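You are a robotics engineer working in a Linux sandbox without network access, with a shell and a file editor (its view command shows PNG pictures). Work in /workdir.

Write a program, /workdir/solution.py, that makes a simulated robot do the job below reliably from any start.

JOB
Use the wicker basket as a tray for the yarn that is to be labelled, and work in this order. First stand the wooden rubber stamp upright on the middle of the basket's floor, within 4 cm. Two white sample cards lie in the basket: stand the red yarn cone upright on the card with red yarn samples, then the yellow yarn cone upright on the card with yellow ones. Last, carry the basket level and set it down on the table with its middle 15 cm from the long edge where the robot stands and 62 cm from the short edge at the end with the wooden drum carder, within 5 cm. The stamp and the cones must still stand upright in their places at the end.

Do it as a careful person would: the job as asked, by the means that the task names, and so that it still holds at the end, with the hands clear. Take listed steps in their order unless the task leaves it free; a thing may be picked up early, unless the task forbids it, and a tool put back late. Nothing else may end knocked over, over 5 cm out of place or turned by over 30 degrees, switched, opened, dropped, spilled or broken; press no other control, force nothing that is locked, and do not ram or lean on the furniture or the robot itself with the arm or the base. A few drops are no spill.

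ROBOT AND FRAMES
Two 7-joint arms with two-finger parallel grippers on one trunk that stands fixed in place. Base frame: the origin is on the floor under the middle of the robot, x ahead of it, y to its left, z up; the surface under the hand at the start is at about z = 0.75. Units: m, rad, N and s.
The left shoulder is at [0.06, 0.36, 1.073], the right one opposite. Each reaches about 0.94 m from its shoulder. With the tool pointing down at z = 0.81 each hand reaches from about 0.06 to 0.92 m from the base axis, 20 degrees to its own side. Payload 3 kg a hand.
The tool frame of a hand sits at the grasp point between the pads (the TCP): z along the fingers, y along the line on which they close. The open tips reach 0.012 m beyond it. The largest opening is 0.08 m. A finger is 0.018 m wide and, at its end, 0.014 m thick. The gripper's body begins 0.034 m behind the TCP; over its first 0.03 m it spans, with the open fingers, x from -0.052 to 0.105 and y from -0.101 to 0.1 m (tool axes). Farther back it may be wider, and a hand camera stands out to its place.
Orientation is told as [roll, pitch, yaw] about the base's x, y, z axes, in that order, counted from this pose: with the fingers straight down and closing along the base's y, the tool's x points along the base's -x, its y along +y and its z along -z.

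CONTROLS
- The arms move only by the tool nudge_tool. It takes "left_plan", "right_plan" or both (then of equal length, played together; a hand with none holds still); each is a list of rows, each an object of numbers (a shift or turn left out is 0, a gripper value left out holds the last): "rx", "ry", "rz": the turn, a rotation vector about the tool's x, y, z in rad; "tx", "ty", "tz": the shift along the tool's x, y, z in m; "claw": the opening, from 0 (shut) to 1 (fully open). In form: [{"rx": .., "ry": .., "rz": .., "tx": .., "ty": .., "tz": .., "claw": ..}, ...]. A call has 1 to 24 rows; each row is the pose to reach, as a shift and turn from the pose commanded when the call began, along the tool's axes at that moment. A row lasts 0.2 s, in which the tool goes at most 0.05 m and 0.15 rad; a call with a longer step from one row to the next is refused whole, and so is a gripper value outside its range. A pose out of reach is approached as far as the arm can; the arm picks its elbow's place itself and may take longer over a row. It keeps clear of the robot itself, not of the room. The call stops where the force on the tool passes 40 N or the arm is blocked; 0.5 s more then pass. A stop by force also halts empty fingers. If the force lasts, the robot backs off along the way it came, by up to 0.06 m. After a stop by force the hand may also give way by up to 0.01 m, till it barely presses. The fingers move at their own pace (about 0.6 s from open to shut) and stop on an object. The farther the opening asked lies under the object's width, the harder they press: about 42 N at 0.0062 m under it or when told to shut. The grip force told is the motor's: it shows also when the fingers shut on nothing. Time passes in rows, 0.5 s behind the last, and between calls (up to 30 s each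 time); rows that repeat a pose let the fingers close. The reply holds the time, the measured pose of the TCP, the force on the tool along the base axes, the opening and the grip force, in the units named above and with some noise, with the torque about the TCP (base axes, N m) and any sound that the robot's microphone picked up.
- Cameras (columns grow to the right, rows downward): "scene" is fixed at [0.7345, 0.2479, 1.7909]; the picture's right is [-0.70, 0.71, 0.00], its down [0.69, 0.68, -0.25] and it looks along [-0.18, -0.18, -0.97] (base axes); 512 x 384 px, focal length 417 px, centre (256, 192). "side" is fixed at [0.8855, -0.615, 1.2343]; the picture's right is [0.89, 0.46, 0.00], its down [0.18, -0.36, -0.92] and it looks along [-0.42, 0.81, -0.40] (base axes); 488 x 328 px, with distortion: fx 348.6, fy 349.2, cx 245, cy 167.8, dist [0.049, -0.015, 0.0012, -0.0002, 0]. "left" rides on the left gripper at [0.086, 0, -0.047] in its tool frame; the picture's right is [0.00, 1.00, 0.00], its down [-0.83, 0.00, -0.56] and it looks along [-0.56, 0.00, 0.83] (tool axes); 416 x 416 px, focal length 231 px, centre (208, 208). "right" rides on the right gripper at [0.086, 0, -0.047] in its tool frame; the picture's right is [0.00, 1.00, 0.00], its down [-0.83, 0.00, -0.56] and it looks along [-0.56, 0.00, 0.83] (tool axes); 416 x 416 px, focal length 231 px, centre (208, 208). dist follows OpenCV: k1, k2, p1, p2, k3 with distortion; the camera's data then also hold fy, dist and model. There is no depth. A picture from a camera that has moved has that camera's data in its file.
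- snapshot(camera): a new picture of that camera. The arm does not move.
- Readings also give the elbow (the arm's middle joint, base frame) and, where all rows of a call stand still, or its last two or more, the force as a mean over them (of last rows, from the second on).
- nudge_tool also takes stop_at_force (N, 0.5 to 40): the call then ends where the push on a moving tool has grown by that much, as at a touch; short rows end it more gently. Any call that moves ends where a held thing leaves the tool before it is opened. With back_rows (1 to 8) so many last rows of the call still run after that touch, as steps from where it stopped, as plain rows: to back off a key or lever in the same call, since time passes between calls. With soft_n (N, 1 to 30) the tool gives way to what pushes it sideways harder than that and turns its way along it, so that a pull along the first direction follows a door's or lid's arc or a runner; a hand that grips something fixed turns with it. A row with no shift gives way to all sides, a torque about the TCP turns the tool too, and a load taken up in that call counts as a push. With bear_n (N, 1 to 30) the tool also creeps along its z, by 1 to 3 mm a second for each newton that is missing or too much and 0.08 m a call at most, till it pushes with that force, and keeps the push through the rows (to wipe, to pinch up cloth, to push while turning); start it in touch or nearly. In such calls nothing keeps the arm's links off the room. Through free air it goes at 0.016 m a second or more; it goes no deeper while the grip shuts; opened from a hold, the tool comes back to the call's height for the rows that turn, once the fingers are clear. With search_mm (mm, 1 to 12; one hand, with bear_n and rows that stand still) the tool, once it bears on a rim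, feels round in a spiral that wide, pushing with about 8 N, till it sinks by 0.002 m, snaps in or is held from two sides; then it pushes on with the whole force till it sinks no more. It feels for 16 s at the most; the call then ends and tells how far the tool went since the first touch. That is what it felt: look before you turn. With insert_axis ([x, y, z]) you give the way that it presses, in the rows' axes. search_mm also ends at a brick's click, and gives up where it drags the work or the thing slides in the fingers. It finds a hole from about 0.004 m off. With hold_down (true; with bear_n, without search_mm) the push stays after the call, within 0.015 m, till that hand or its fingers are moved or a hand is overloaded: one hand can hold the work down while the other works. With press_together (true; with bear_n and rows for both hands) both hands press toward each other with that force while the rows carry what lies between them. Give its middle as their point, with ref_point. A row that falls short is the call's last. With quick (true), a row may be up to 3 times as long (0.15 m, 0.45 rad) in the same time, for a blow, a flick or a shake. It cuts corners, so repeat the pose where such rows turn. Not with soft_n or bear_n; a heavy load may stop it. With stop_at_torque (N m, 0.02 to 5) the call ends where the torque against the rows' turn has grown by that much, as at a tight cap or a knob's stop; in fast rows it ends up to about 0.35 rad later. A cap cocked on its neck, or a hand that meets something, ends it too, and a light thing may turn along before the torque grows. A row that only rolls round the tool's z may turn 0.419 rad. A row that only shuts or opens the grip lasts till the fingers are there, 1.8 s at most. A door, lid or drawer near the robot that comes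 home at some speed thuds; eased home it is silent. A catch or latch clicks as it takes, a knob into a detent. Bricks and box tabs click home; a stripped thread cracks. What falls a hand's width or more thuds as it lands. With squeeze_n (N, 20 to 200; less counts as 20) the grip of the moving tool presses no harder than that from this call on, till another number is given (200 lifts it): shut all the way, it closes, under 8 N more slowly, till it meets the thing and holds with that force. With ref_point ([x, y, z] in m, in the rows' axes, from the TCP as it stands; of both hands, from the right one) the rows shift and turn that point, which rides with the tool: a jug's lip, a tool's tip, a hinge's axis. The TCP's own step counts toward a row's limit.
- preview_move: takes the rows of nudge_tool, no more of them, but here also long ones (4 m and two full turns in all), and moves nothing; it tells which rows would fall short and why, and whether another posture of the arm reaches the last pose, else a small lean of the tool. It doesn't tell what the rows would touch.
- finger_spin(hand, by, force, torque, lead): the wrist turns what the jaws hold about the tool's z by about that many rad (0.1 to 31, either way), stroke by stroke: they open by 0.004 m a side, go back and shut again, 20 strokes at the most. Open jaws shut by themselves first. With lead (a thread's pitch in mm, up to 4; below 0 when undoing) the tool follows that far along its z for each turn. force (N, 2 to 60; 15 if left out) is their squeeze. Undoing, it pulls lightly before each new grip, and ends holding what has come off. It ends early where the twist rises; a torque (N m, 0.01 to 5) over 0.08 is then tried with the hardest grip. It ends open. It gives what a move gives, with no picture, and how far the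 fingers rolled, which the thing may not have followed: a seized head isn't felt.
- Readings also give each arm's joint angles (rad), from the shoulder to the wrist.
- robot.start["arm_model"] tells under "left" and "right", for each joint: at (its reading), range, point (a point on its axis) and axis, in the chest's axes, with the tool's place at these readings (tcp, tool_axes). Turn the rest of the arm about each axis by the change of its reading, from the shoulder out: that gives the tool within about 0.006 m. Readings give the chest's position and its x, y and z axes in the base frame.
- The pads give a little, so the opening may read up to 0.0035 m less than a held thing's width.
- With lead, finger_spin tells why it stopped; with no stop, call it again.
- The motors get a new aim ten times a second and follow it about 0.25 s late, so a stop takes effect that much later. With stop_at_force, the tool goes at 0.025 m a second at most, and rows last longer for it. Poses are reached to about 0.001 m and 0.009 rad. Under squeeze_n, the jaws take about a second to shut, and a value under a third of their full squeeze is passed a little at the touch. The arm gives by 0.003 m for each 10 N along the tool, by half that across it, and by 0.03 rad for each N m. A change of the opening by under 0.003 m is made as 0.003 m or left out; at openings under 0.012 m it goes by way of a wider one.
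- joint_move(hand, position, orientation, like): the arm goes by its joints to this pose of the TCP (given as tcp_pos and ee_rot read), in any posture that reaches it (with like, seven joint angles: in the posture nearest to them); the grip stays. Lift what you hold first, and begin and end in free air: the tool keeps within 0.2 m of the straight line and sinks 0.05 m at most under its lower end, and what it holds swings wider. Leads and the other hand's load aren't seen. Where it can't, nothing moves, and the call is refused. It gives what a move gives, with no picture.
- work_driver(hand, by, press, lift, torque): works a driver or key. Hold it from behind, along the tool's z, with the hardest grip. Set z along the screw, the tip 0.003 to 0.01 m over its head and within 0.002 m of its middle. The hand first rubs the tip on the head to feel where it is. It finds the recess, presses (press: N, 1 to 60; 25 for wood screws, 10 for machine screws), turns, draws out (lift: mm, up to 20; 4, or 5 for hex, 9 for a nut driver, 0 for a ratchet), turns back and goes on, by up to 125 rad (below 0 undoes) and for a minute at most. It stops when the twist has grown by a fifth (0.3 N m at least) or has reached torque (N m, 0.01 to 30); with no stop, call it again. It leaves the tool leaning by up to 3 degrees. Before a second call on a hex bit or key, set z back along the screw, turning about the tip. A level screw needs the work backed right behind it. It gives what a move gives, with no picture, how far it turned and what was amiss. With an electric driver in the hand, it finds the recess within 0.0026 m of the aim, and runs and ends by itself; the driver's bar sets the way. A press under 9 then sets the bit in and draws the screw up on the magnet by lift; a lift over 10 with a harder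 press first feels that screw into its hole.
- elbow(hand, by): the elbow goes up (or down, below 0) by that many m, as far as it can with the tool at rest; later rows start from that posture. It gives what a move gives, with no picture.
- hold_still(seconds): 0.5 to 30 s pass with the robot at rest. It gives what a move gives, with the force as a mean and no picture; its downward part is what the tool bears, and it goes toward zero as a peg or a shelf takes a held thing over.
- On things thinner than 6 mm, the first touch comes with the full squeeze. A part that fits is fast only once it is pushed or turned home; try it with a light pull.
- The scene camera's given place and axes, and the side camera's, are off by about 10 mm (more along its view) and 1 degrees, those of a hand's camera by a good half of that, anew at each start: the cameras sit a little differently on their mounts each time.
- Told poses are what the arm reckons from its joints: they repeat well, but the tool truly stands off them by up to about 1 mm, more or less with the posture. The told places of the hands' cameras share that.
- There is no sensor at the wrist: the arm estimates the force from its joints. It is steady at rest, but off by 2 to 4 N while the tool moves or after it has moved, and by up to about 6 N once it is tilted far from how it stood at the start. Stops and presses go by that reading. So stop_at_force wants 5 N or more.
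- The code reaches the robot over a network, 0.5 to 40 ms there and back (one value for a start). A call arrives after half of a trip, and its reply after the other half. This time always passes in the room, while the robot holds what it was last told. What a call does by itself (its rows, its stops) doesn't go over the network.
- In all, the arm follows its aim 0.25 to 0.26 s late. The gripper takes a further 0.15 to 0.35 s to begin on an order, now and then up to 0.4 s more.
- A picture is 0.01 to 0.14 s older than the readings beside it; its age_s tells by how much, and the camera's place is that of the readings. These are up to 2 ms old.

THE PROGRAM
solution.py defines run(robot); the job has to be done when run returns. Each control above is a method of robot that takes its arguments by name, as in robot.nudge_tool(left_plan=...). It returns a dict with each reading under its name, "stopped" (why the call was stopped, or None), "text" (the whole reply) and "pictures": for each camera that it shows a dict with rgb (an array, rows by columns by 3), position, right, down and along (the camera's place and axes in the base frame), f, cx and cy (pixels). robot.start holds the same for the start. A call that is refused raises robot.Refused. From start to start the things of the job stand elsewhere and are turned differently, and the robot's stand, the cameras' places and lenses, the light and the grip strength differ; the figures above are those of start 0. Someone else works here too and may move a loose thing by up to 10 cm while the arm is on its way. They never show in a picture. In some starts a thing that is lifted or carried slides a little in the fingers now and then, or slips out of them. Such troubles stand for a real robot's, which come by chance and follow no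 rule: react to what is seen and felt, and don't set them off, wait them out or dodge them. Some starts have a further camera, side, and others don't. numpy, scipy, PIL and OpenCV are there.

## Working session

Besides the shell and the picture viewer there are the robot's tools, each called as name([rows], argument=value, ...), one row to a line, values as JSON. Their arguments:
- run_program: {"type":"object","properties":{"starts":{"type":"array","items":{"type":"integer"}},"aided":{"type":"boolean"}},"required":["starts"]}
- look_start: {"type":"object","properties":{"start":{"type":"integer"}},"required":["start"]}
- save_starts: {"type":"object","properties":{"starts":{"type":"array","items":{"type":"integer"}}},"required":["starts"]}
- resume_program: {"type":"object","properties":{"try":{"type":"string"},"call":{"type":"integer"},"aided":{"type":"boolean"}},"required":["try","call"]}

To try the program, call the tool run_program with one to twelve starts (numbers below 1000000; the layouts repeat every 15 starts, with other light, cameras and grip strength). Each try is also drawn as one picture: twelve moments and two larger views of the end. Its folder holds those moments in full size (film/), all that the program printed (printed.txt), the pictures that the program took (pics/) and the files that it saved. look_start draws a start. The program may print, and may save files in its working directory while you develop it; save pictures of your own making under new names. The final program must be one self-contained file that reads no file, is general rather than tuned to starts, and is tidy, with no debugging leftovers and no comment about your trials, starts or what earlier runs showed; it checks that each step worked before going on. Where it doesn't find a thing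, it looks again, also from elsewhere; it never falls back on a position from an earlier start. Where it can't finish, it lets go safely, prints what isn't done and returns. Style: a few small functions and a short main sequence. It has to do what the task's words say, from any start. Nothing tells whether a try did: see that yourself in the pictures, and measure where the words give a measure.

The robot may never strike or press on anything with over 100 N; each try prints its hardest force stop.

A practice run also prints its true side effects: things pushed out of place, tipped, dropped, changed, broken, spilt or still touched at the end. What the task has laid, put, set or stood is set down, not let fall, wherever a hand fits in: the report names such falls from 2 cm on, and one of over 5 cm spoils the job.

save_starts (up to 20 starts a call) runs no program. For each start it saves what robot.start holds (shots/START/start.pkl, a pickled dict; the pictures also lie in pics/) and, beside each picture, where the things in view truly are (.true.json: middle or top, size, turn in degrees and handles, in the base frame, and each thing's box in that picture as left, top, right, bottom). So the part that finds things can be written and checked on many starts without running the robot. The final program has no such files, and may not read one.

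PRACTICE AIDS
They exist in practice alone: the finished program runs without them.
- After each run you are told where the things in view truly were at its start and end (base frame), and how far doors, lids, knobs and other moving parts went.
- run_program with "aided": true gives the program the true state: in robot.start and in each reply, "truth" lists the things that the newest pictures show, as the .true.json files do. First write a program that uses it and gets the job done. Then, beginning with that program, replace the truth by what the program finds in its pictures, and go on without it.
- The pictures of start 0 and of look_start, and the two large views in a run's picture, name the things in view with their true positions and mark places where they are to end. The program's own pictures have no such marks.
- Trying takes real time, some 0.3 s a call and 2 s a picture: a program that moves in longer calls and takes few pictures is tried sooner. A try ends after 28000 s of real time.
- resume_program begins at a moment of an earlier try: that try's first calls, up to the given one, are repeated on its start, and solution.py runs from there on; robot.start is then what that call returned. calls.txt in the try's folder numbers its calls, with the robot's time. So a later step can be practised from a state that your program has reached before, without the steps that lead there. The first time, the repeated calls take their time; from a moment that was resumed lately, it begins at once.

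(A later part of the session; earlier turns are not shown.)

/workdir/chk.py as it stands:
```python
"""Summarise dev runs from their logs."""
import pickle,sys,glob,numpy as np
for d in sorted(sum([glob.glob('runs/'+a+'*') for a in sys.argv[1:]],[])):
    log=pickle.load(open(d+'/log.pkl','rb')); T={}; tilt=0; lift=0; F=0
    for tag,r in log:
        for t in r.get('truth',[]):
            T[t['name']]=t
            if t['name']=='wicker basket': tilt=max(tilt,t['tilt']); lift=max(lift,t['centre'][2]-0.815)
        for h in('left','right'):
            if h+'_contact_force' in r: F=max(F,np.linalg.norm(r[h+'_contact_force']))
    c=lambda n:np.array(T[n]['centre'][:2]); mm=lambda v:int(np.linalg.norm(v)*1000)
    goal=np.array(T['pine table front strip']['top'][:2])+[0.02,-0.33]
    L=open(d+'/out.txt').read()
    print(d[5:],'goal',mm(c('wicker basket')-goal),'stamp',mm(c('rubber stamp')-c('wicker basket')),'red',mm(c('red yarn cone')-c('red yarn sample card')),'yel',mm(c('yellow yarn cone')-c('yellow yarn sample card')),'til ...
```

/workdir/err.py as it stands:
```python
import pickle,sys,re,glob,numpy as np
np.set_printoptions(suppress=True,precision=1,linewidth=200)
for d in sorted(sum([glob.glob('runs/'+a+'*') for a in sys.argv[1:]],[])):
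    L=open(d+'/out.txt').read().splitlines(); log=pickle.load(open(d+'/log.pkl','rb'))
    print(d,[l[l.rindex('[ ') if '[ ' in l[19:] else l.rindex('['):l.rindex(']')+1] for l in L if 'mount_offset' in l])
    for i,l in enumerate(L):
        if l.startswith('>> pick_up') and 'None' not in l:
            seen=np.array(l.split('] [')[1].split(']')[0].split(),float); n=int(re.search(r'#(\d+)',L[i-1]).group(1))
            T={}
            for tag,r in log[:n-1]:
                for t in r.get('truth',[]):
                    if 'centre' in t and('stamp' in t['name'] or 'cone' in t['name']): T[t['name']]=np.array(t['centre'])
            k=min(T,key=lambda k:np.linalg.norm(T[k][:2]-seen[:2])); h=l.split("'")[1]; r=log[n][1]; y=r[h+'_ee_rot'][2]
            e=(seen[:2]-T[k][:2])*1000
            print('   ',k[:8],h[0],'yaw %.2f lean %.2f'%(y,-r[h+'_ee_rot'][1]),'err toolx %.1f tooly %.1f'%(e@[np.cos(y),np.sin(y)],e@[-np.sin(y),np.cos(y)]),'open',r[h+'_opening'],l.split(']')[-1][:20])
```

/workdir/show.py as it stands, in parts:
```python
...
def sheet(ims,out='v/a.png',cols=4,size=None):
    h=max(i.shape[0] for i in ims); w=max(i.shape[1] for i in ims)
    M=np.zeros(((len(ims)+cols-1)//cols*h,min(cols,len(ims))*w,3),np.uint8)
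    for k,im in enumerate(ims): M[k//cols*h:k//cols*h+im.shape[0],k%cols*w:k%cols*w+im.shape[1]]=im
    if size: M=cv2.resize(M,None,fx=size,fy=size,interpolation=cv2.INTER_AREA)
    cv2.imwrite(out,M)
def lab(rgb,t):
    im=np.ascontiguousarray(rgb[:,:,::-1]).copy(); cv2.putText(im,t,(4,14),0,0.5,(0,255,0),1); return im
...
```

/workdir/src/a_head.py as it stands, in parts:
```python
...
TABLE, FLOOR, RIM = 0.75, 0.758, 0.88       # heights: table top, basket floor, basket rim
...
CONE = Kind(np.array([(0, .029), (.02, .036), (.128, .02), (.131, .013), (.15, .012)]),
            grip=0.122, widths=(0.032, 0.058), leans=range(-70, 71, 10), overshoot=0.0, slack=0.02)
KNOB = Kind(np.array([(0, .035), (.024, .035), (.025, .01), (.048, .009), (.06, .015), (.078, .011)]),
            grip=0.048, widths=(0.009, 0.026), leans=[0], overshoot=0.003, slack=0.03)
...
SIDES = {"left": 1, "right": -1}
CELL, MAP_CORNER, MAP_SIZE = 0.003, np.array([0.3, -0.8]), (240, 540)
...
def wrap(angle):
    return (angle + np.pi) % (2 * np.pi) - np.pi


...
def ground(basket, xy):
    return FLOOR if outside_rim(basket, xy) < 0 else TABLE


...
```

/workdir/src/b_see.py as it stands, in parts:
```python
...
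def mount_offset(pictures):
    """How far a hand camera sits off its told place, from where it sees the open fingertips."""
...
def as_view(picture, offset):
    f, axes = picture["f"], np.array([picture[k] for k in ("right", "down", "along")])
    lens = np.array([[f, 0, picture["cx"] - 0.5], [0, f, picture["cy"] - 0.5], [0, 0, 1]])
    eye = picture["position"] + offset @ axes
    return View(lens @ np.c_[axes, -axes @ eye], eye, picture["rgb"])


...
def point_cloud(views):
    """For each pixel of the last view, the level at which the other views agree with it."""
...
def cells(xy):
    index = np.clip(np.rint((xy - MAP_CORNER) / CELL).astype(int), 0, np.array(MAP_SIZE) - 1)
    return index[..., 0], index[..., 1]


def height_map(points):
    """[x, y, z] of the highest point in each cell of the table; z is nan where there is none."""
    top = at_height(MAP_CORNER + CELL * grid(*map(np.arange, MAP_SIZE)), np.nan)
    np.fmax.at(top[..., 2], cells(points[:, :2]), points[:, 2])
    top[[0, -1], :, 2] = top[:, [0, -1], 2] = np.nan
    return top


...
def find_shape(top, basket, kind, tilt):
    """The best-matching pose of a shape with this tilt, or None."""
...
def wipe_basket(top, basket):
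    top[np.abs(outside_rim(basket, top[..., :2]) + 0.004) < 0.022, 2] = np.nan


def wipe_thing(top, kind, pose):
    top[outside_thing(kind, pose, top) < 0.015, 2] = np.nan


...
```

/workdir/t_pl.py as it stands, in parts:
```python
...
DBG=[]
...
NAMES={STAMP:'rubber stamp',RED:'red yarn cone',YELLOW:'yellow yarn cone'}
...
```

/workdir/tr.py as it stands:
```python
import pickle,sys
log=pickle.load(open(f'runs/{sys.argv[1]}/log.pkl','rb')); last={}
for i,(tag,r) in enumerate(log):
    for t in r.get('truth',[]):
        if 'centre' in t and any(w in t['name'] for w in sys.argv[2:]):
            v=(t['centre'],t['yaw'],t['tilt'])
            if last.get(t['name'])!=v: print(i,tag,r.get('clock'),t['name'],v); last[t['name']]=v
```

run_program(starts=[103,108,109,110,111,112,113,114], aided=true)

```text
start 103: the program ran to its end; ended at 222 s after 208 calls; force stops 0; side effects: none; picture: runs/026_start103/film.png
truly, at the start (base frame, m): rubber stamp middle [0.601, -0.248, 0.789], turned 46.0 degrees; wicker basket middle [0.62, 0.251, 0.815], turned 98.0 degrees; red yarn cone middle [0.667, -0.076, 0.825], turned -68.0 degrees; red yarn sample card middle [0.607, 0.345, 0.759], turned 8.0 degrees; yellow yarn cone middle [0.552, -0.059, 0.825], turned -50.0 degrees; yellow yarn sample card middle [0.633, 0.157, 0.759], turned 8.0 degrees; pine table front strip top [0.62, 0.05, 0.75], turned -90.0 degrees
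truly, at the end (base frame, m): rubber stamp middle [0.643, -0.277, 0.797], turned 40.0 degrees; wicker basket middle [0.642, -0.278, 0.815], turned 90.0 degrees; red yarn cone middle [0.643, -0.186, 0.833], turned -76.0 degrees; red yarn sample card middle [0.642, -0.184, 0.759], turned -1.0 degrees; yellow yarn cone middle [0.646, -0.376, 0.833], turned -57.0 degrees; yellow yarn sample card middle [0.642, -0.374, 0.759], turned 0.0 degrees; pine table front strip top [0.62, 0.05, 0.75], turned -90.0 degrees; wide shed stick middle [0.795, -0.335, 0.754], turned -90.0 degrees
truly, parts that move: warp beam wing nut turns from 0 (shut) to 180 (open) degrees: 0 at the start, 0 to 0 on the way, 0 at the end; row counter reset key slides from 0 (shut) to 2 (open) mm: -0 at the start, -0 to -0 on the way, -0 at the end; warp beam turns from 0 (shut) to -14 (open) degrees: -0 at the start, -0 to -0 on the way, -0 at the end; row counter count key slides from 0 (shut) to 2 (open) mm: -0 at the start, -0 to -0 on the way, -0 at the end
Done: the loaded basket stands in its place. | slips 0 | moves 4 carries 1

start 108: the program ran to its end; ended at 264 s after 244 calls; force stops 0; side effects: none; picture: runs/026_start108/film.png
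truly, at the start (base frame, m): rubber stamp middle [0.656, -0.179, 0.789], turned 153.0 degrees; wicker basket middle [0.61, 0.367, 0.815], turned 100.0 degrees; red yarn cone middle [0.673, 0.016, 0.825], turned -11.0 degrees; red yarn sample card middle [0.594, 0.461, 0.759], turned 10.0 degrees; yellow yarn cone middle [0.551, -0.076, 0.825], turned 71.0 degrees; yellow yarn sample card middle [0.626, 0.273, 0.759], turned 10.0 degrees; pine table front strip top [0.62, 0.15, 0.75], turned -90.0 degrees
truly, at the end (base frame, m): rubber stamp middle [0.64, -0.18, 0.797], turned 167.0 degrees; wicker basket middle [0.637, -0.179, 0.815], turned 90.0 degrees; red yarn cone middle [0.638, -0.084, 0.833], turned -23.0 degrees; red yarn sample card middle [0.637, -0.084, 0.759], turned -1.0 degrees; yellow yarn cone middle [0.636, -0.272, 0.833], turned 68.0 degrees; yellow yarn sample card middle [0.636, -0.275, 0.759], turned 0.0 degrees; pine table front strip top [0.62, 0.15, 0.75], turned -90.0 degrees; wide shed stick middle [0.795, -0.235, 0.754], turned -90.0 degrees; sanding block middle [0.89, -0.17, 0.765], turned -86.0 degrees
truly, parts that move: warp beam turns from 0 (shut) to -14 (open) degrees: -0 at the start, -0 to -0 on the way, -0 at the end; warp beam wing nut turns from 0 (shut) to 180 (open) degrees: 0 at the start, 0 to 0 on the way, 0 at the end; row counter reset key slides from 0 (shut) to 2 (open) mm: -0 at the start, -0 to -0 on the way, -0 at the end; row counter count key slides from 0 (shut) to 2 (open) mm: -0 at the start, -0 to -0 on the way, -0 at the end
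Done: the loaded basket stands in its place. | slips 0 | moves 5 carries 1

start 109: the program ran to its end; ended at 227 s after 208 calls; force stops 0; side effects: none; picture: runs/026_start109/film.png
truly, at the start (base frame, m): rubber stamp middle [0.769, -0.217, 0.789], turned -97.0 degrees; wicker basket middle [0.696, 0.285, 0.815], turned 87.0 degrees; red yarn cone middle [0.809, -0.061, 0.825], turned 110.0 degrees; red yarn sample card middle [0.702, 0.38, 0.759], turned -3.0 degrees; yellow yarn cone middle [0.677, -0.089, 0.825], turned 20.0 degrees; yellow yarn sample card middle [0.69, 0.19, 0.759], turned -3.0 degrees; pine table front strip top [0.72, 0.1, 0.75], turned -90.0 degrees
truly, at the end (base frame, m): rubber stamp middle [0.738, -0.217, 0.797], turned -125.0 degrees; wicker basket middle [0.741, -0.218, 0.815], turned 89.0 degrees; red yarn cone middle [0.744, -0.122, 0.833], turned -167.0 degrees; red yarn sample card middle [0.742, -0.123, 0.759], turned -1.0 degrees; yellow yarn cone middle [0.739, -0.312, 0.833], turned 23.0 degrees; yellow yarn sample card middle [0.74, -0.313, 0.759], turned 0.0 degrees; pine table front strip top [0.72, 0.1, 0.75], turned -90.0 degrees
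truly, parts that move: warp beam turns from 0 (shut) to -14 (open) degrees: -0 at the start, -0 to -0 on the way, -0 at the end; warp beam wing nut turns from 0 (shut) to 180 (open) degrees: 0 at the start, 0 to 0 on the way, 0 at the end; row counter reset key slides from 0 (shut) to 2 (open) mm: -0 at the start, -0 to -0 on the way, -0 at the end; row counter count key slides from 0 (shut) to 2 (open) mm: -0 at the start, -0 to -0 on the way, -0 at the end
Done: the loaded basket stands in its place. | slips 0 | moves 4 carries 1

start 110: the program ran to its end; ended at 197 s after 188 calls; force stops 0; side effects: none; picture: runs/026_start110/film.png
truly, at the start (base frame, m): rubber stamp middle [0.71, -0.282, 0.789], turned 106.0 degrees; wicker basket middle [0.693, 0.109, 0.815], turned 100.0 degrees; red yarn cone middle [0.742, -0.167, 0.825], turned -83.0 degrees; red yarn sample card middle [0.676, 0.203, 0.759], turned 10.0 degrees; yellow yarn cone middle [0.618, -0.194, 0.825], turned 84.0 degrees; yellow yarn sample card middle [0.71, 0.015, 0.759], turned 10.0 degrees; pine table front strip top [0.67, 0.05, 0.75], turned -90.0 degrees
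truly, at the end (base frame, m): rubber stamp middle [0.696, -0.281, 0.797], turned 140.0 degrees; wicker basket middle [0.686, -0.279, 0.815], turned 90.0 degrees; red yarn cone middle [0.689, -0.188, 0.833], turned -83.0 degrees; red yarn sample card middle [0.686, -0.183, 0.759], turned 0.0 degrees; yellow yarn cone middle [0.686, -0.366, 0.833], turned 74.0 degrees; yellow yarn sample card middle [0.686, -0.375, 0.759], turned 0.0 degrees; pine table front strip top [0.67, 0.05, 0.75], turned -90.0 degrees
truly, parts that move: warp beam turns from 0 (shut) to -14 (open) degrees: -0 at the start, -0 to -0 on the way, -0 at the end; warp beam wing nut turns from 0 (shut) to 180 (open) degrees: 0 at the start, 0 to 0 on the way, 0 at the end; row counter reset key slides from 0 (shut) to 2 (open) mm: -0 at the start, -0 to -0 on the way, -0 at the end; row counter count key slides from 0 (shut) to 2 (open) mm: -0 at the start, -0 to -0 on the way, -0 at the end
Done: the loaded basket stands in its place. | slips 0 | moves 3 carries 1

start 111: the program ran to its end; ended at 223 s after 208 calls; force stops 0; side effects: none; picture: runs/026_start111/film.png
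truly, at the start (base frame, m): rubber stamp middle [0.647, -0.157, 0.789], turned 147.0 degrees; wicker basket middle [0.602, 0.307, 0.815], turned 87.0 degrees; red yarn cone middle [0.735, -0.011, 0.825], turned -157.0 degrees; red yarn sample card middle [0.606, 0.402, 0.759], turned -3.0 degrees; yellow yarn cone middle [0.616, -0.036, 0.825], turned -135.0 degrees; yellow yarn sample card middle [0.598, 0.212, 0.759], turned -3.0 degrees; pine table front strip top [0.62, 0.15, 0.75], turned -90.0 degrees
truly, at the end (base frame, m): rubber stamp middle [0.636, -0.174, 0.797], turned 139.0 degrees; wicker basket middle [0.634, -0.175, 0.815], turned 90.0 degrees; red yarn cone middle [0.634, -0.081, 0.833], turned -75.0 degrees; red yarn sample card middle [0.634, -0.078, 0.759], turned -1.0 degrees; yellow yarn cone middle [0.638, -0.266, 0.833], turned -130.0 degrees; yellow yarn sample card middle [0.635, -0.267, 0.759], turned 1.0 degrees; pine table front strip top [0.62, 0.15, 0.75], turned -90.0 degrees; wide shed stick middle [0.795, -0.235, 0.754], turned -90.0 degrees; sanding block middle [0.89, -0.17, 0.765], turned -86.0 degrees
truly, parts that move: warp beam turns from 0 (shut) to -14 (open) degrees: -0 at the start, -0 to -0 on the way, -0 at the end; warp beam wing nut turns from 0 (shut) to 180 (open) degrees: 0 at the start, 0 to 0 on the way, 0 at the end; row counter reset key slides from 0 (shut) to 2 (open) mm: -0 at the start, -0 to -0 on the way, -0 at the end; row counter count key slides from 0 (shut) to 2 (open) mm: -0 at the start, -0 to -0 on the way, -0 at the end
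Done: the loaded basket stands in its place. | slips 1 | moves 4 carries 1

start 112: the program ran to its end; ended at 269 s after 242 calls; force stops 0; side effects: none; picture: runs/026_start112/film.png
truly, at the start (base frame, m): rubber stamp middle [0.711, -0.134, 0.789], turned 134.0 degrees; wicker basket middle [0.636, 0.3, 0.815], turned -94.0 degrees; red yarn cone middle [0.734, -0.033, 0.825], turned -114.0 degrees; red yarn sample card middle [0.629, 0.205, 0.759], turned 176.0 degrees; yellow yarn cone middle [0.598, -0.006, 0.825], turned 41.0 degrees; yellow yarn sample card middle [0.643, 0.395, 0.759], turned 176.0 degrees; pine table front strip top [0.62, 0.1, 0.75], turned -90.0 degrees; wide shed stick middle [0.795, -0.285, 0.754], turned -90.0 degrees
truly, at the end (base frame, m): rubber stamp middle [0.636, -0.229, 0.797], turned 131.0 degrees; wicker basket middle [0.636, -0.232, 0.815], turned -90.0 degrees; red yarn cone middle [0.636, -0.321, 0.833], turned -106.0 degrees; red yarn sample card middle [0.636, -0.326, 0.759], turned -179.0 degrees; yellow yarn cone middle [0.635, -0.14, 0.833], turned 45.0 degrees; yellow yarn sample card middle [0.635, -0.138, 0.759], turned -180.0 degrees; pine table front strip top [0.62, 0.1, 0.75], turned -90.0 degrees; wide shed stick middle [0.795, -0.285, 0.754], turned -90.0 degrees
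truly, parts that move: warp beam turns from 0 (shut) to -14 (open) degrees: -0 at the start, -0 to -0 on the way, -0 at the end; warp beam wing nut turns from 0 (shut) to 180 (open) degrees: 0 at the start, 0 to 0 on the way, 0 at the end; row counter reset key slides from 0 (shut) to 2 (open) mm: -0 at the start, -0 to -0 on the way, -0 at the end; row counter count key slides from 0 (shut) to 2 (open) mm: -0 at the start, -0 to -0 on the way, -0 at the end
Done: the loaded basket stands in its place. | slips 1 | moves 5 carries 1

start 113: the program ran to its end; ended at 214 s after 204 calls; force stops 1, the hardest at 40 N; side effects: none; picture: runs/026_start113/film.png
truly, at the start (base frame, m): rubber stamp middle [0.587, -0.171, 0.789], turned -159.0 degrees; wicker basket middle [0.628, 0.457, 0.815], turned -88.0 degrees; red yarn cone middle [0.706, -0.055, 0.825], turned 13.0 degrees; red yarn sample card middle [0.631, 0.362, 0.759], turned -178.0 degrees; yellow yarn cone middle [0.551, -0.07, 0.825], turned -49.0 degrees; yellow yarn sample card middle [0.625, 0.552, 0.759], turned -178.0 degrees; pine table front strip top [0.62, 0.1, 0.75], turned -90.0 degrees
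truly, at the end (base frame, m): rubber stamp middle [0.64, -0.225, 0.797], turned -175.0 degrees; wicker basket middle [0.638, -0.223, 0.815], turned -90.0 degrees; red yarn cone middle [0.634, -0.318, 0.833], turned 10.0 degrees; red yarn sample card middle [0.637, -0.317, 0.759], turned 179.0 degrees; yellow yarn cone middle [0.639, -0.129, 0.833], turned -59.0 degrees; yellow yarn sample card middle [0.639, -0.128, 0.759], turned 180.0 degrees; pine table front strip top [0.62, 0.1, 0.75], turned -90.0 degrees; wide shed stick middle [0.795, -0.285, 0.754], turned -90.0 degrees
truly, parts that move: warp beam turns from 0 (shut) to -14 (open) degrees: -0 at the start, -0 to -0 on the way, -0 at the end; warp beam wing nut turns from 0 (shut) to 180 (open) degrees: 0 at the start, 0 to 0 on the way, 0 at the end; row counter count key slides from 0 (shut) to 2 (open) mm: -0 at the start, -0 to -0 on the way, -0 at the end; row counter reset key slides from 0 (shut) to 2 (open) mm: -0 at the start, -0 to -0 on the way, -0 at the end
Done: the loaded basket stands in its place. | slips 0 | moves 3 carries 1

start 114: the program ran to its end; ended at 256 s after 241 calls; force stops 0; side effects: none; picture: runs/026_start114/film.png
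truly, at the start (base frame, m): rubber stamp middle [0.629, -0.253, 0.789], turned -34.0 degrees; wicker basket middle [0.69, 0.2, 0.815], turned -90.0 degrees; red yarn cone middle [0.776, -0.092, 0.825], turned 28.0 degrees; red yarn sample card middle [0.69, 0.105, 0.759], turned 180.0 degrees; yellow yarn cone middle [0.586, -0.09, 0.825], turned 83.0 degrees; yellow yarn sample card middle [0.69, 0.295, 0.759], turned 180.0 degrees; pine table front strip top [0.67, 0.05, 0.75], turned -90.0 degrees
truly, at the end (base frame, m): rubber stamp middle [0.689, -0.276, 0.797], turned -35.0 degrees; wicker basket middle [0.686, -0.274, 0.815], turned -90.0 degrees; red yarn cone middle [0.687, -0.369, 0.833], turned 27.0 degrees; red yarn sample card middle [0.686, -0.367, 0.759], turned -180.0 degrees; yellow yarn cone middle [0.688, -0.18, 0.833], turned 83.0 degrees; yellow yarn sample card middle [0.685, -0.177, 0.759], turned 179.0 degrees; pine table front strip top [0.67, 0.05, 0.75], turned -90.0 degrees
truly, parts that move: warp beam turns from 0 (shut) to -14 (open) degrees: -0 at the start, -0 to -0 on the way, -0 at the end; warp beam wing nut turns from 0 (shut) to 180 (open) degrees: 0 at the start, 0 to 0 on the way, 0 at the end; row counter reset key slides from 0 (shut) to 2 (open) mm: -0 at the start, -0 to -0 on the way, -0 at the end; row counter count key slides from 0 (shut) to 2 (open) mm: -0 at the start, -0 to -0 on the way, -0 at the end
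Done: the loaded basket stands in its place. | slips 1 | moves 5 carries 1
```

```bash
cd /workdir; python3 chk.py 026_; grep -n -B8 -A12 "passed\|40 N\|overload" runs/026_start113/out.txt | cut -c1-330 | head -50
```

```text
026_start103 goal 2 stamp 1 red 2 yel 4 tilts [0, 0, 0] btilt 1 lift 0.031 F 9 slips 0 nopick 0 Done: the loaded basket stands in its place.
026_start108 goal 3 stamp 3 red 1 yel 3 tilts [0, 0, 0] btilt 0 lift 0.032 F 6 slips 0 nopick 0 Done: the loaded basket stands in its place.
026_start109 goal 12 stamp 3 red 2 yel 1 tilts [0, 0, 0] btilt 1 lift 0.030 F 8 slips 0 nopick 0 Done: the loaded basket stands in its place.
026_start110 goal 4 stamp 10 red 5 yel 9 tilts [0, 0, 0] btilt 1 lift 0.031 F 6 slips 0 nopick 0 Done: the loaded basket stands in its place.
026_start111 goal 7 stamp 2 red 3 yel 3 tilts [0, 0, 0] btilt 2 lift 0.028 F 9 slips 1 nopick 0 Done: the loaded basket stands in its place.
026_start112 goal 4 stamp 3 red 5 yel 2 tilts [0, 0, 0] btilt 5 lift 0.030 F 11 slips 1 nopick 0 Done: the loaded basket stands in its place.
026_start113 goal 7 stamp 2 red 3 yel 1 tilts [0, 0, 0] btilt 1 lift 0.031 F 7 slips 0 nopick 0 Done: the loaded basket stands in its place.
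026_start114 goal 7 stamp 3 red 2 yel 4 tilts [0, 0, 0] btilt 0 lift 0.032 F 9 slips 1 nopick 0 Done: the loaded basket stands in its place.
23->> plan_move [] ('left', array([ 0.712, -0.049,  0.872, -1.024,  0.175,  0.   ]), array([ 0.627,  0.363,  0.88 , -1.024,  0.175,  0.   ]))  cpu 0.6
24-   #87 87.9 rows 10  [('r', [0.4521, -0.5796, 1.1491], [1.0, 2.4, -0.5], 0.08)]  
25-   #98 95.7 rows 1  [('l', [0.7059, -0.0551, 0.9735], [-0.1, 0.0, 0.0], 0.08)]  
26-   #99 101.1 rows 3 {'stop_at_force': 10} [('l', [0.7054, -0.0545, 0.8717], [-0.9, -0.9, 1.6], 0.08)]  
27-   #100 102.9 rows 1 {'squeeze_n': 40} [('l', [0.7053, -0.0546, 0.8717], [-1.3, -1.2, 1.4], 0.04)]  
28->> pick_up ['left'] [ 0.705 -0.056  0.75   0.     0.   ] ('cone', (0.57)) cpu 0.8
29->> carry_way ['left'] (13, np.float64(1.0348670406022162))  cpu 0.1
30-   #101 107.5 rows 19  [('l', [0.6276, 0.3631, 0.9142], [-1.4, 0.6, -1.0], 0.04)]  
31:   #102 109.7 rows 2 {'stop_at_force': 6} [('l', [0.6273, 0.3619, 0.8806], [-0.8, -0.2, 1.7], 0.04)] stopped in row 2 (left hand): the force on the tool passed its limit at 40 N (the readings are from after the  
32-   #103 110.9 rows 1  [('l', [0.6273, 0.3618, 0.8785], [-0.1, -0.6, 1.6], 0.049)]  
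33-   #104 111.8 rows 1  [('l', [0.6273, 0.3618, 0.8785], [-0.1, -0.5, 1.4], 0.0638)]  
34-   #105 113.2 rows 4  [('l', [0.627, 0.3615, 0.9735], [0.2, -0.3, 0.5], 0.0638)]  
35->> move_thing ['red cone'] True  cpu 1.6
36-   #106 114.6 rows 1  [('l', [0.6271, 0.3616, 0.9734], [-0.5, -0.4, 0.3], 0.0638), ('r', [0.4529, -0.5808, 1.1493], [2.5, 1.1, -0.4], 0.08)]  
37->> survey [] (array([0.627, 0.455, 0.024]), {'stamp': array([0.629, 0.456, 0.758, 0.   , 0.   ]), 'red cone': array([0.626, 0.361, 0.758, 0.   , 0.   ]), 'yellow cone': array([ 0.553, -0.067,  0.75 ,  0.   ,  0.   ])}) ('basket', (0.49)) ('cone', (0.58)) ('cone', (0.55)) ('knob', (0.75)) ('hue', (0.35), (0.58)) cpu 1.6
38->> plan_move [] ('left', array([ 0.553, -0.067,  0.872, -0.849,  0.   ,  0.   ]), array([ 0.625,  0.55 ,  0.88 , -0.849,  0.   ,  0.   ]))  cpu 0.7
39-   #122 127.8 rows 10  [('r', [0.4505, -0.5777, 1.1497], [1.7, 0.5, 1.0], 0.08)]  
40-   #133 136.8 rows 1  [('l', [0.5496, -0.0682, 0.9729], [-0.2, 0.3, 1.4], 0.08)]  
41-   #134 141.4 rows 3 {'stop_at_force': 10} [('l', [0.55, -0.0686, 0.8715], [0.3, -0.9, 2.0], 0.08)]  
42-   #135 143.2 rows 1 {'squeeze_n': 40} [('l', [0.5498, -0.0688, 0.8715], [0.3, -0.7, 1.8], 0.0447)]  
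43->> pick_up ['left'] [ 0.55  -0.069  0.75   0.     0.   ] ('cone', (0.58)) cpu 0.9
```

```bash
cd /workdir; grep -n "move_thing\|pick_up\|left the\|plan_move" runs/026_start108/out.txt | cut -c1-250; python3 tr.py 026_start108 stamp cone | head -24; python3 err.py 026_ | grep rubber
```

```text
7:>> plan_move [] ('right', array([ 0.661, -0.179,  0.798,  0.169,  0.   ,  0.   ]), array([ 0.55 , -0.225,  0.798,  0.693,  0.   ,  0.   ]))  cpu 1.0
12:>> pick_up ['right'] [ 0.655 -0.179  0.75   0.     0.   ] ('knob', (0.76)) cpu 0.9
19:>> move_thing ['stamp'] False  cpu 2.0
22:>> plan_move [] ('left', array([ 0.55 , -0.229,  0.798, -0.695,  0.   ,  0.   ]), array([ 0.609,  0.37 ,  0.806, -0.521,  0.   ,  0.   ]))  cpu 0.0
27:>> pick_up ['left'] [ 0.55  -0.223  0.75   0.     0.   ] ('knob', (0.75)) cpu 0.9
35:>> move_thing ['stamp'] True  cpu 1.2
38:>> plan_move [] ('left', array([ 0.624,  0.397,  0.806, -0.181,  0.   ,  0.   ]), array([ 0.611,  0.369,  0.806, -0.53 ,  0.   ,  0.   ]))  cpu 0.0
43:>> pick_up ['left'] [0.618 0.394 0.758 0.    0.   ] ('knob', (0.68)) cpu 0.9
50:>> move_thing ['stamp'] True  cpu 1.0
53:>> plan_move [] ('left', array([ 0.673,  0.017,  0.872, -0.703,  0.   ,  0.   ]), array([ 0.594,  0.462,  0.88 , -0.703,  0.   ,  0.   ]))  cpu 0.8
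58:>> pick_up ['left'] [0.672 0.016 0.75  0.    0.   ] ('cone', (0.58)) cpu 1.1
66:>> move_thing ['red cone'] True  cpu 2.2
69:>> plan_move [] ('left', array([ 0.552, -0.076,  0.872, -0.704,  0.   ,  0.   ]), array([ 0.625,  0.277,  0.88 , -0.704,  0.   ,  0.   ]))  cpu 0.8
74:>> pick_up ['left'] [ 0.551 -0.074  0.75   0.     0.   ] ('cone', (0.61)) cpu 1.3
81:>> move_thing ['yellow cone'] True  cpu 2.2
0 start 0.0 rubber stamp ([0.656, -0.179, 0.789], 153.0, 0)
0 start 0.0 red yarn cone ([0.673, 0.016, 0.825], -11.0, 0)
0 start 0.0 yellow yarn cone ([0.551, -0.076, 0.825], 71.0, 0)
34 move 34.5 rubber stamp ([0.656, -0.18, 0.789], 153.0, 0)
35 move 36.5 rubber stamp ([0.551, -0.225, 0.824], -178.0, 0)
36 move 39.0 rubber stamp ([0.55, -0.225, 0.789], -178.0, 0)
69 move 70.8 rubber stamp ([0.55, -0.225, 0.789], -178.0, 1)
70 move 75.6 rubber stamp ([0.605, 0.277, 0.936], -169.0, 0)
71 move 77.1 rubber stamp ([0.611, 0.369, 0.832], -168.0, 1)
72 move 79.5 rubber stamp ([0.61, 0.369, 0.797], -163.0, 1)
73 move 80.8 rubber stamp ([0.612, 0.373, 0.797], -163.0, 0)
74 move 82.3 rubber stamp ([0.622, 0.39, 0.797], -164.0, 0)
75 move 84.0 rubber stamp ([0.622, 0.391, 0.797], -162.0, 0)
105 move 112.6 rubber stamp ([0.622, 0.392, 0.797], -162.0, 1)
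106 move 114.5 rubber stamp ([0.614, 0.367, 0.833], 178.0, 2)
107 move 117.1 rubber stamp ([0.614, 0.368, 0.797], 177.0, 0)
108 move 118.3 rubber stamp ([0.614, 0.367, 0.797], 177.0, 0)
141 move 158.0 red yarn cone ([0.569, 0.438, 0.877], -13.0, 0)
142 move 158.9 red yarn cone ([0.595, 0.462, 0.862], -13.0, 0)
143 move 161.1 red yarn cone ([0.595, 0.461, 0.833], -13.0, 0)
176 move 196.5 yellow yarn cone ([0.551, -0.076, 0.825], 71.0, 1)
177 move 200.8 yellow yarn cone ([0.626, 0.276, 0.859], 78.0, 0)
178 move 202.7 yellow yarn cone ([0.626, 0.276, 0.834], 78.0, 0)
179 move 203.9 yellow yarn cone ([0.626, 0.276, 0.833], 78.0, 0)
    rubber s r yaw 0.31 lean -0.00 err toolx 0.0 tooly 0.0 open 0.019  ('knob', (0.8)) cpu
    rubber s l yaw -0.56 lean 0.01 err toolx 2.1 tooly -3.4 open 0.0187  ('knob', (0.69)) cp
    rubber s r yaw 0.17 lean -0.00 err toolx -1.0 tooly 0.2 open 0.0188  ('knob', (0.76)) cp
    rubber s l yaw -0.69 lean 0.00 err toolx -1.3 tooly 1.5 open 0.018  ('knob', (0.75)) cp
    rubber s l yaw -0.18 lean -0.00 err toolx -4.5 tooly 2.2 open 0.018  ('knob', (0.68)) cp
    rubber s r yaw 1.15 lean -0.00 err toolx 3.7 tooly 1.6 open 0.0166  ('knob', (0.73)) cp
    rubber s l yaw 1.16 lean 0.01 err toolx -0.4 tooly 0.9 open 0.0186  ('knob', (0.71)) cp
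    rubber s r yaw 1.91 lean -0.17 err toolx 6.7 tooly 4.0 open 0.0149  ('knob', (0.46)) cp
    rubber s l yaw -0.56 lean 0.00 err toolx -0.3 tooly -1.4 open 0.018  ('knob', (0.63)) cp
    rubber s r yaw 0.80 lean -0.00 err toolx 0.7 tooly 2.1 open 0.0165  ('knob', (0.7)) cpu
    rubber s l yaw -0.77 lean -0.00 err toolx 0.7 tooly 0.7 open 0.0146  ('knob', (0.59)) cp
    rubber s l yaw -0.48 lean -0.00 err toolx -1.8 tooly -0.9 open 0.0157  ('knob', (0.78)) cp
    rubber s r yaw 1.03 lean -0.00 err toolx 0.5 tooly -0.9 open 0.0189  ('knob', (0.74)) cp
    rubber s l yaw -0.72 lean -0.00 err toolx -0.8 tooly -2.1 open 0.0175  ('knob', (0.67)) cp
```

```bash
cd /workdir; sed -n 26,34p runs/026_start108/out.txt | cut -c1-200; sed -n 5,20p runs/026_start110/out.txt | cut -c1-260; cat show.py | head -30
```

```text
   #69 70.8 rows 1 {'squeeze_n': 40} [('l', [0.5491, -0.2233, 0.7977], [0.8, 1.9, 1.6], 0.018)]  
>> pick_up ['left'] [ 0.55  -0.223  0.75   0.     0.   ] ('knob', (0.75)) cpu 0.9
>> carry_way ['left'] (19, np.float64(0.9607651360490203))  cpu 0.3
   #70 75.6 rows 20  [('l', [0.6035, 0.2783, 0.9447], [0.1, -0.1, 0.5], 0.018)]  
   #71 77.1 rows 5  [('l', [0.6105, 0.3696, 0.8408], [1.5, 0.9, 2.3], 0.018)]  
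   #72 79.5 rows 2 {'stop_at_force': 6} [('l', [0.6087, 0.3696, 0.8021], [1.9, 1.6, 2.3], 0.0148)] stopped in row 2 (left hand): the force on the tool changed by as much as was asked; the commanded po
   #73 80.8 rows 1  [('l', [0.6091, 0.3697, 0.8017], [0.1, 0.9, 5.7], 0.024)]  
   #74 82.3 rows 1  [('l', [0.6091, 0.3698, 0.8018], [0.4, 0.7, 2.0], 0.064)]  
   #75 84.0 rows 6  [('l', [0.6081, 0.3697, 0.9698], [2.2, 0.5, 1.3], 0.064)]  
>> survey [] (array([0.696, 0.111, 0.17 ]), {'stamp': array([ 0.719, -0.281,  0.75 ,  0.   ,  0.   ]), 'red cone': array([ 0.747, -0.162,  0.75 ,  0.   ,  0.   ]), 'yellow cone': array([ 0.623, -0.194,  0.75 ,  0.   ,  0.   ])}) ('basket', (0.64)) ('cone', (0.
>> look_for_cards [] {'red cone': array([0.001, 0.095]), 'yellow cone': array([ 0.001, -0.092])} ('cards', array([0.34, 0.79, 0.96, 0.92], dtype=float32)) cpu 0.0
>> plan_move [] ()  cpu 0.2
>> plan_move [] ('right', array([ 0.719, -0.281,  0.798,  1.915, -0.175,  0.   ]), array([ 0.696,  0.111,  0.806,  2.788, -0.175,  0.   ]))  cpu 0.6
   #21 20.2 rows 13  [('l', [0.4487, 0.5801, 1.1519], [-0.6, 0.8, 1.5], 0.08)]  
   #32 31.0 rows 1  [('r', [0.7031, -0.2776, 0.9733], [-1.1, -2.1, 1.6], 0.08)]  
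   #33 38.5 rows 4 {'stop_at_force': 10} [('r', [0.7033, -0.2761, 0.7985], [0.2, -1.3, 0.7], 0.08)]  
   #34 39.8 rows 1 {'squeeze_n': 40} [('r', [0.7031, -0.2764, 0.7977], [0.1, -1.4, 1.6], 0.0149)]  
>> pick_up ['right'] [ 0.704 -0.277  0.75   0.     0.   ] ('knob', (0.46)) cpu 0.9
>> carry_way ['right'] (12, np.float64(0.9608324458896497))  cpu 0.1
   #35 44.2 rows 18  [('r', [0.6958, 0.1117, 0.8404], [0.8, 0.8, -0.4], 0.0149)]  
   #36 46.7 rows 2 {'stop_at_force': 6} [('r', [0.6963, 0.1112, 0.8016], [0.9, -1.2, 1.2], 0.0149)] stopped in row 2 (right hand): the force on the tool changed by as much as was asked; the commanded pose now l 
   #37 47.9 rows 1  [('r', [0.6967, 0.1112, 0.8013], [1.2, -1.9, 3.5], 0.0238)]  
   #38 49.0 rows 1  [('r', [0.6963, 0.1111, 0.8012], [1.8, -2.1, 3.6], 0.0638)]  
   #39 50.9 rows 6  [('r', [0.696, 0.112, 0.9713], [0.5, -1.0, -0.1], 0.0638)]  
>> move_thing ['stamp'] True  cpu 1.8
import pickle,sys,cv2,numpy as np
def pics(run):
    out=[]
    for tag,r in pickle.load(open(f'runs/{run}/log.pkl','rb')):
        if tag=='start': continue
        for c,p in r.get('pictures',{}).items(): out.append((tag,c,p,r))
    return out
def sheet(ims,out='v/a.png',cols=4,size=None):
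    h=max(i.shape[0] for i in ims); w=max(i.shape[1] for i in ims)
    M=np.zeros(((len(ims)+cols-1)//cols*h,min(cols,len(ims))*w,3),np.uint8)
    for k,im in enumerate(ims): M[k//cols*h:k//cols*h+im.shape[0],k%cols*w:k%cols*w+im.shape[1]]=im
    if size: M=cv2.resize(M,None,fx=size,fy=size,interpolation=cv2.INTER_AREA)
    cv2.imwrite(out,M)
def lab(rgb,t):
    im=np.ascontiguousarray(rgb[:,:,::-1]).copy(); cv2.putText(im,t,(4,14),0,0.5,(0,255,0),1); return im
if __name__=='__main__':
    P=pics(sys.argv[1]); print([(i,t,c) for i,(t,c,_,_) in enumerate(P)])
    sel=[int(a) for a in sys.argv[2:]] or range(len(P))
    sheet([lab(P[i][2]['rgb'],f'{i} {P[i][0]} {P[i][1]}') for i in sel])
```

```bash
cd /workdir; cat > t_close.py <<'E'
"""Replay a close scan: python3 t_close.py RUN lastcall"""
from t_pl import *
from show import pics
def close(run,n):
    log=pickle.load(open(f'runs/{run}/log.pkl','rb')); S=[(i,c,p) for i,(t,r) in enumerate(log) if t=='snap' for c,p in r['pictures'].items()]
    mine=[s for s in S if s[0]<=n][-5:]; h=mine[-1][1]
    first=[p for i,c,p in S[1:] if c==h][:5]; off=mount_offset(first)
    views=[as_view(p,off) for _,_,p in mine]; T={}
    for t,r in log[:n]:
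        for x in r.get('truth',[]): T[x['name']]=x
    return views,T
def crop(top,c,r=0.09):
    i,j=cells(np.array(c[:2])); k=int(r/CELL); z=top[i-k:i+k,j-k:j+k,2]
    im=cv2.applyColorMap(np.uint8(np.clip(np.nan_to_num(z-0.74)/0.17*255,0,255)),cv2.COLORMAP_JET); im[np.isnan(z)]=0
    im=cv2.resize(im,(416,416),interpolation=cv2.INTER_NEAREST); s=416/(2*k); cv2.circle(im,(int((k+.5)*s),int((k+.5)*s)),int(0.015/CELL*s),(255,255,255),1)
    return im[::-1,::-1].copy()
if __name__=='__main__':
    ims=[]
    for a in sys.argv[1:]:
        run,n=a.split(':'); views,T=close(run,int(n)); top=height_map(point_cloud(views))
        ims+=[lab(views[-1].rgb,a),crop(top,T['rubber stamp']['centre'])]
    sheet(ims,cols=4,size=0.9)
E
python3 t_close.py 026_start110:32 018_start103:33 026_start108:33 026_start108:103
```

```text
(no output)
```

View /workdir/v/a.png

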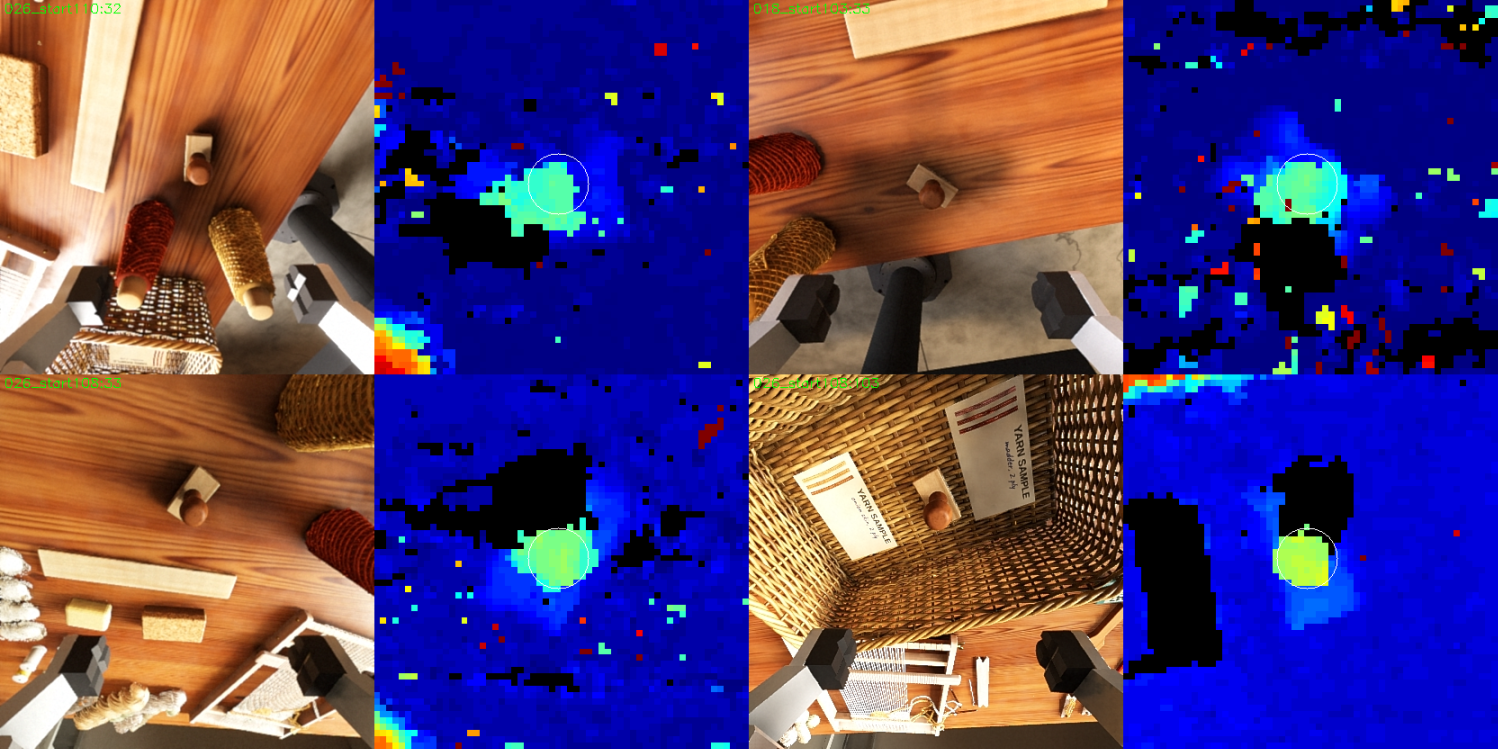

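```bash
cd /workdir; cat > t_lev.py <<'E'
from t_close import *
import re,os
def cases(pats):
    for d in sorted(sum([glob.glob('runs/'+a+'*') for a in pats],[])):
        L=open(d+'/out.txt').read().splitlines(); log=pickle.load(open(d+'/log.pkl','rb'))
        S=[(i,c,p) for i,(t,r) in enumerate(log) if t=='snap' for c,p in r['pictures'].items()]
        off={h:mount_offset([p for i,c,p in S[1:] if c==h][:5]) for h in SIDES}
        for i,l in enumerate(L):
            if l.startswith('>> pick_up') and 'None' not in l:
                seen=np.array(l.split('] [')[1].split(']')[0].split(),float); n=int(re.search(r'#(\d+)',L[i-1]).group(1)); h=l.split("'")[1]
                T={}
                for tag,r in log[:n-1]:
                    for t in r.get('truth',[]):
                        if 'centre' in t: T[t['name']]=t
                k=min(NAMES.values(),key=lambda k:np.linalg.norm(T[k]['centre'][:2]-seen[:2])); tb=T['wicker basket']
                mine=[s[2] for s in S if s[0]<=n][-5:]; views=[as_view(p,off[h]) for p in mine]
                yield dict(run=d[5:],name=k,h=h,true=np.array(T[k]['centre'][:2]),b=np.r_[tb['centre'][:2],wrap(2*np.radians(tb['yaw']-90))/2],rot=log[n][1][h+'_ee_rot'],off=off[h],eye=views[-1].eye,pts=np.float32(point_cloud(views)),
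                           others={kk:np.array(T[kk]['centre'][:2]) for kk in NAMES.values() if kk!=k},age=[p.get('age_s') for p in mine])
if __name__=='__main__':
    pickle.dump(list(cases(sys.argv[1:])),open('closes.pkl','wb'))
E
time python3 t_lev.py 010_ 018_ 026_
cat > t_lev2.py <<'E'
from t_pl import *
C=pickle.load(open('closes.pkl','rb')); R=[]
def locate(c,pts):
    kind=KNOB if 'stamp' in c['name'] else CONE; top=height_map(pts); wipe_basket(top,c['b'])
    for k,xy in c['others'].items(): wipe_thing(top,KNOB if 'stamp' in k else CONE,np.r_[xy,ground(c['b'],xy),0,0])
    top[np.linalg.norm(top[...,:2]-c['true'],axis=-1)>0.06,2]=np.nan
    s=find_shape(top,c['b'],kind,0); y=c['rot'][2]; e=(s[:2]-c['true'])*1000
    return e@[np.cos(y),np.sin(y)],e@[-np.sin(y),np.cos(y)],DBG[-1][1]
for c in C:
    p=np.float64(c['pts']); near=p[(np.linalg.norm(p[:,:2]-c['true'],axis=1)<0.12)&(p[:,2]<0.775)]
    lev=np.median(near[:,2]); allv=np.median(p[p[:,2]<0.775,2]); g=ground(c['b'],c['true'])
    q=c['eye']+(p-c['eye'])*(c['eye'][2]-g)/(c['eye'][2]-lev)
    R.append(('stamp' in c['name'],(lev-g)*1000,(allv-TABLE)*1000,*locate(c,p),*locate(c,q),c['off'][2]*1000,c['rot'][2],-c['rot'][1],g))
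R=np.array(R); np.set_printoptions(precision=1)
S=R[R[:,0]==1]; print('lev all ex ey sc | ex ey sc | along yaw lean'); 
for r in S[np.argsort(S[:,1])]: print(' '.join('%5.1f'%v for v in r[1:5]),'%.2f |'%r[5],'%5.1f %5.1f %.2f |'%tuple(r[6:9]),'%4.0f %.1f %.2f %.3f'%tuple(r[9:]))
for k in(1,0):
    X=R[R[:,0]==k]; print(k,'mean',X[:,1:9].mean(0),'sd',X[:,1:9].std(0),'corr lev/along %.2f lev/ex %.2f'%(np.corrcoef(X[:,1],X[:,9])[0,1],np.corrcoef(X[:,1],X[:,3])[0,1]))
E
python3 t_lev2.py
```

```text
lev all ex ey sc | ex ey sc | along yaw lean
-12.0 -12.0   6.5  -2.2 0.50 |   3.1  -2.1 0.77 |   16 3.0 -0.35 0.750
 -9.1  -9.1   4.0  -1.1 0.55 |   0.6  -0.9 0.75 |   -2 -0.9 -0.00 0.750
 -9.1  -9.1   9.8   4.2 0.46 |   6.9   4.3 0.72 |   11 1.9 -0.17 0.750
 -9.1  -9.1   2.3   0.8 0.34 |   0.3  -0.1 0.58 |    2 3.0 -0.36 0.750
 -6.1  -6.1   2.6   0.5 0.74 |  -0.2  -0.2 0.76 |    8 0.9 -0.00 0.750
 -6.1  -6.1   3.7   1.3 0.73 |   1.7   0.9 0.84 |   -6 -0.0 -0.00 0.750
 -6.1  -3.1   0.7  -1.1 0.67 |  -0.3  -1.6 0.80 |    3 2.8 -0.52 0.750
 -6.1  -6.1   3.9   5.0 0.50 |   2.2   5.1 0.64 |    3 3.0 -0.34 0.750
 -6.1  -6.1   1.6   0.4 0.78 |   1.1  -0.6 0.72 |    8 0.2 0.01 0.750
 -6.1  -3.1   2.9  -1.0 0.63 |   2.0  -1.3 0.66 |   10 -0.6 0.00 0.750
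 -6.1  -6.1   3.4   0.8 0.59 |   2.0   0.5 0.73 |    6 -0.8 -0.00 0.750
 -6.1  -6.1   3.6  -0.8 0.74 |   0.9  -1.2 0.78 |   -1 1.0 -0.00 0.750
 -5.2   5.8  -1.5   2.2 0.68 |  -2.3   2.2 0.61 |   10 -0.2 -0.00 0.758
 -3.1  -0.1   4.9   2.3 0.62 |   3.4   1.9 0.68 |    1 0.9 -0.00 0.750
 -3.1  -3.1   4.4  -0.8 0.78 |   2.8  -0.8 0.82 |   17 0.0 0.00 0.750
 -3.1  -3.1   2.5  -2.7 0.73 |   0.7  -2.9 0.76 |    3 -0.7 0.01 0.750
 -3.1  -3.1   2.9   1.0 0.71 |   1.9   0.8 0.75 |    2 1.2 0.01 0.750
 -3.1  -3.1   7.0   1.5 0.73 |   6.1   1.2 0.78 |    3 1.2 -0.00 0.750
 -3.1  -6.1   1.0  -1.3 0.78 |   0.6  -1.6 0.80 |    8 -0.5 -0.00 0.750
 -3.1  -3.1   2.3   0.0 0.76 |   1.6   0.8 0.80 |   10 0.2 -0.00 0.750
 -3.1  -3.1   2.8   0.8 0.65 |   2.2   1.0 0.73 |    9 3.1 -0.35 0.750
 -3.1  -0.1   4.0   0.3 0.76 |   2.6  -0.1 0.74 |    0 0.4 -0.01 0.750
 -3.1  -3.1   3.0  -0.0 0.80 |   1.6  -0.0 0.84 |   -2 0.3 -0.00 0.750
 -3.1  -0.1   2.0  -2.9 0.71 |   1.5  -3.8 0.74 |   -3 0.5 -0.00 0.750
 -0.1  -0.1   1.6   1.1 0.75 |   1.6   1.3 0.74 |   10 -0.7 0.00 0.750
 -0.1  -0.1   4.9  -3.0 0.69 |   4.8  -3.0 0.70 |   16 -0.6 0.01 0.750
 -0.1  -0.1   3.9  -2.2 0.71 |   3.9  -2.1 0.71 |   -6 0.5 0.01 0.750
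 -0.1  -0.1   4.7  -1.3 0.81 |   4.5  -1.2 0.81 |    5 -0.2 -0.00 0.750
 -0.1  -0.1   4.0  -0.8 0.80 |   4.0  -0.7 0.80 |   -0 -0.7 0.00 0.750
 -0.1   2.8   3.8   2.3 0.70 |   3.8   2.2 0.70 |    8 0.8 -0.00 0.750
 -0.1   2.8   1.6  -2.0 0.67 |   1.6  -2.0 0.68 |    3 -0.7 -0.00 0.750
 -0.1  -0.1   2.2  -0.3 0.77 |   2.2  -0.3 0.77 |    7 0.9 -0.01 0.750
  2.8   2.8   3.5   0.4 0.75 |   4.1  -0.0 0.70 |    8 0.2 -0.00 0.750
  2.8   2.8   2.9  -3.2 0.80 |   3.6  -3.3 0.75 |    1 -0.9 -0.00 0.750
1 mean [-3.6 -2.8  3.3 -0.1  0.7  2.3 -0.2  0.7] sd [3.4 4.  1.9 1.9 0.1 1.8 2.  0.1] corr lev/along -0.08 lev/ex -0.19
0 mean [-3.3 -1.9  0.3  0.3  0.6 -0.9  0.4  0.6] sd [2.8 3.5 1.6 1.  0.  1.8 0.9 0. ] corr lev/along 0.24 lev/ex -0.10
real	0m50.507s
user	1m4.173s
sys	0m6.756s
```

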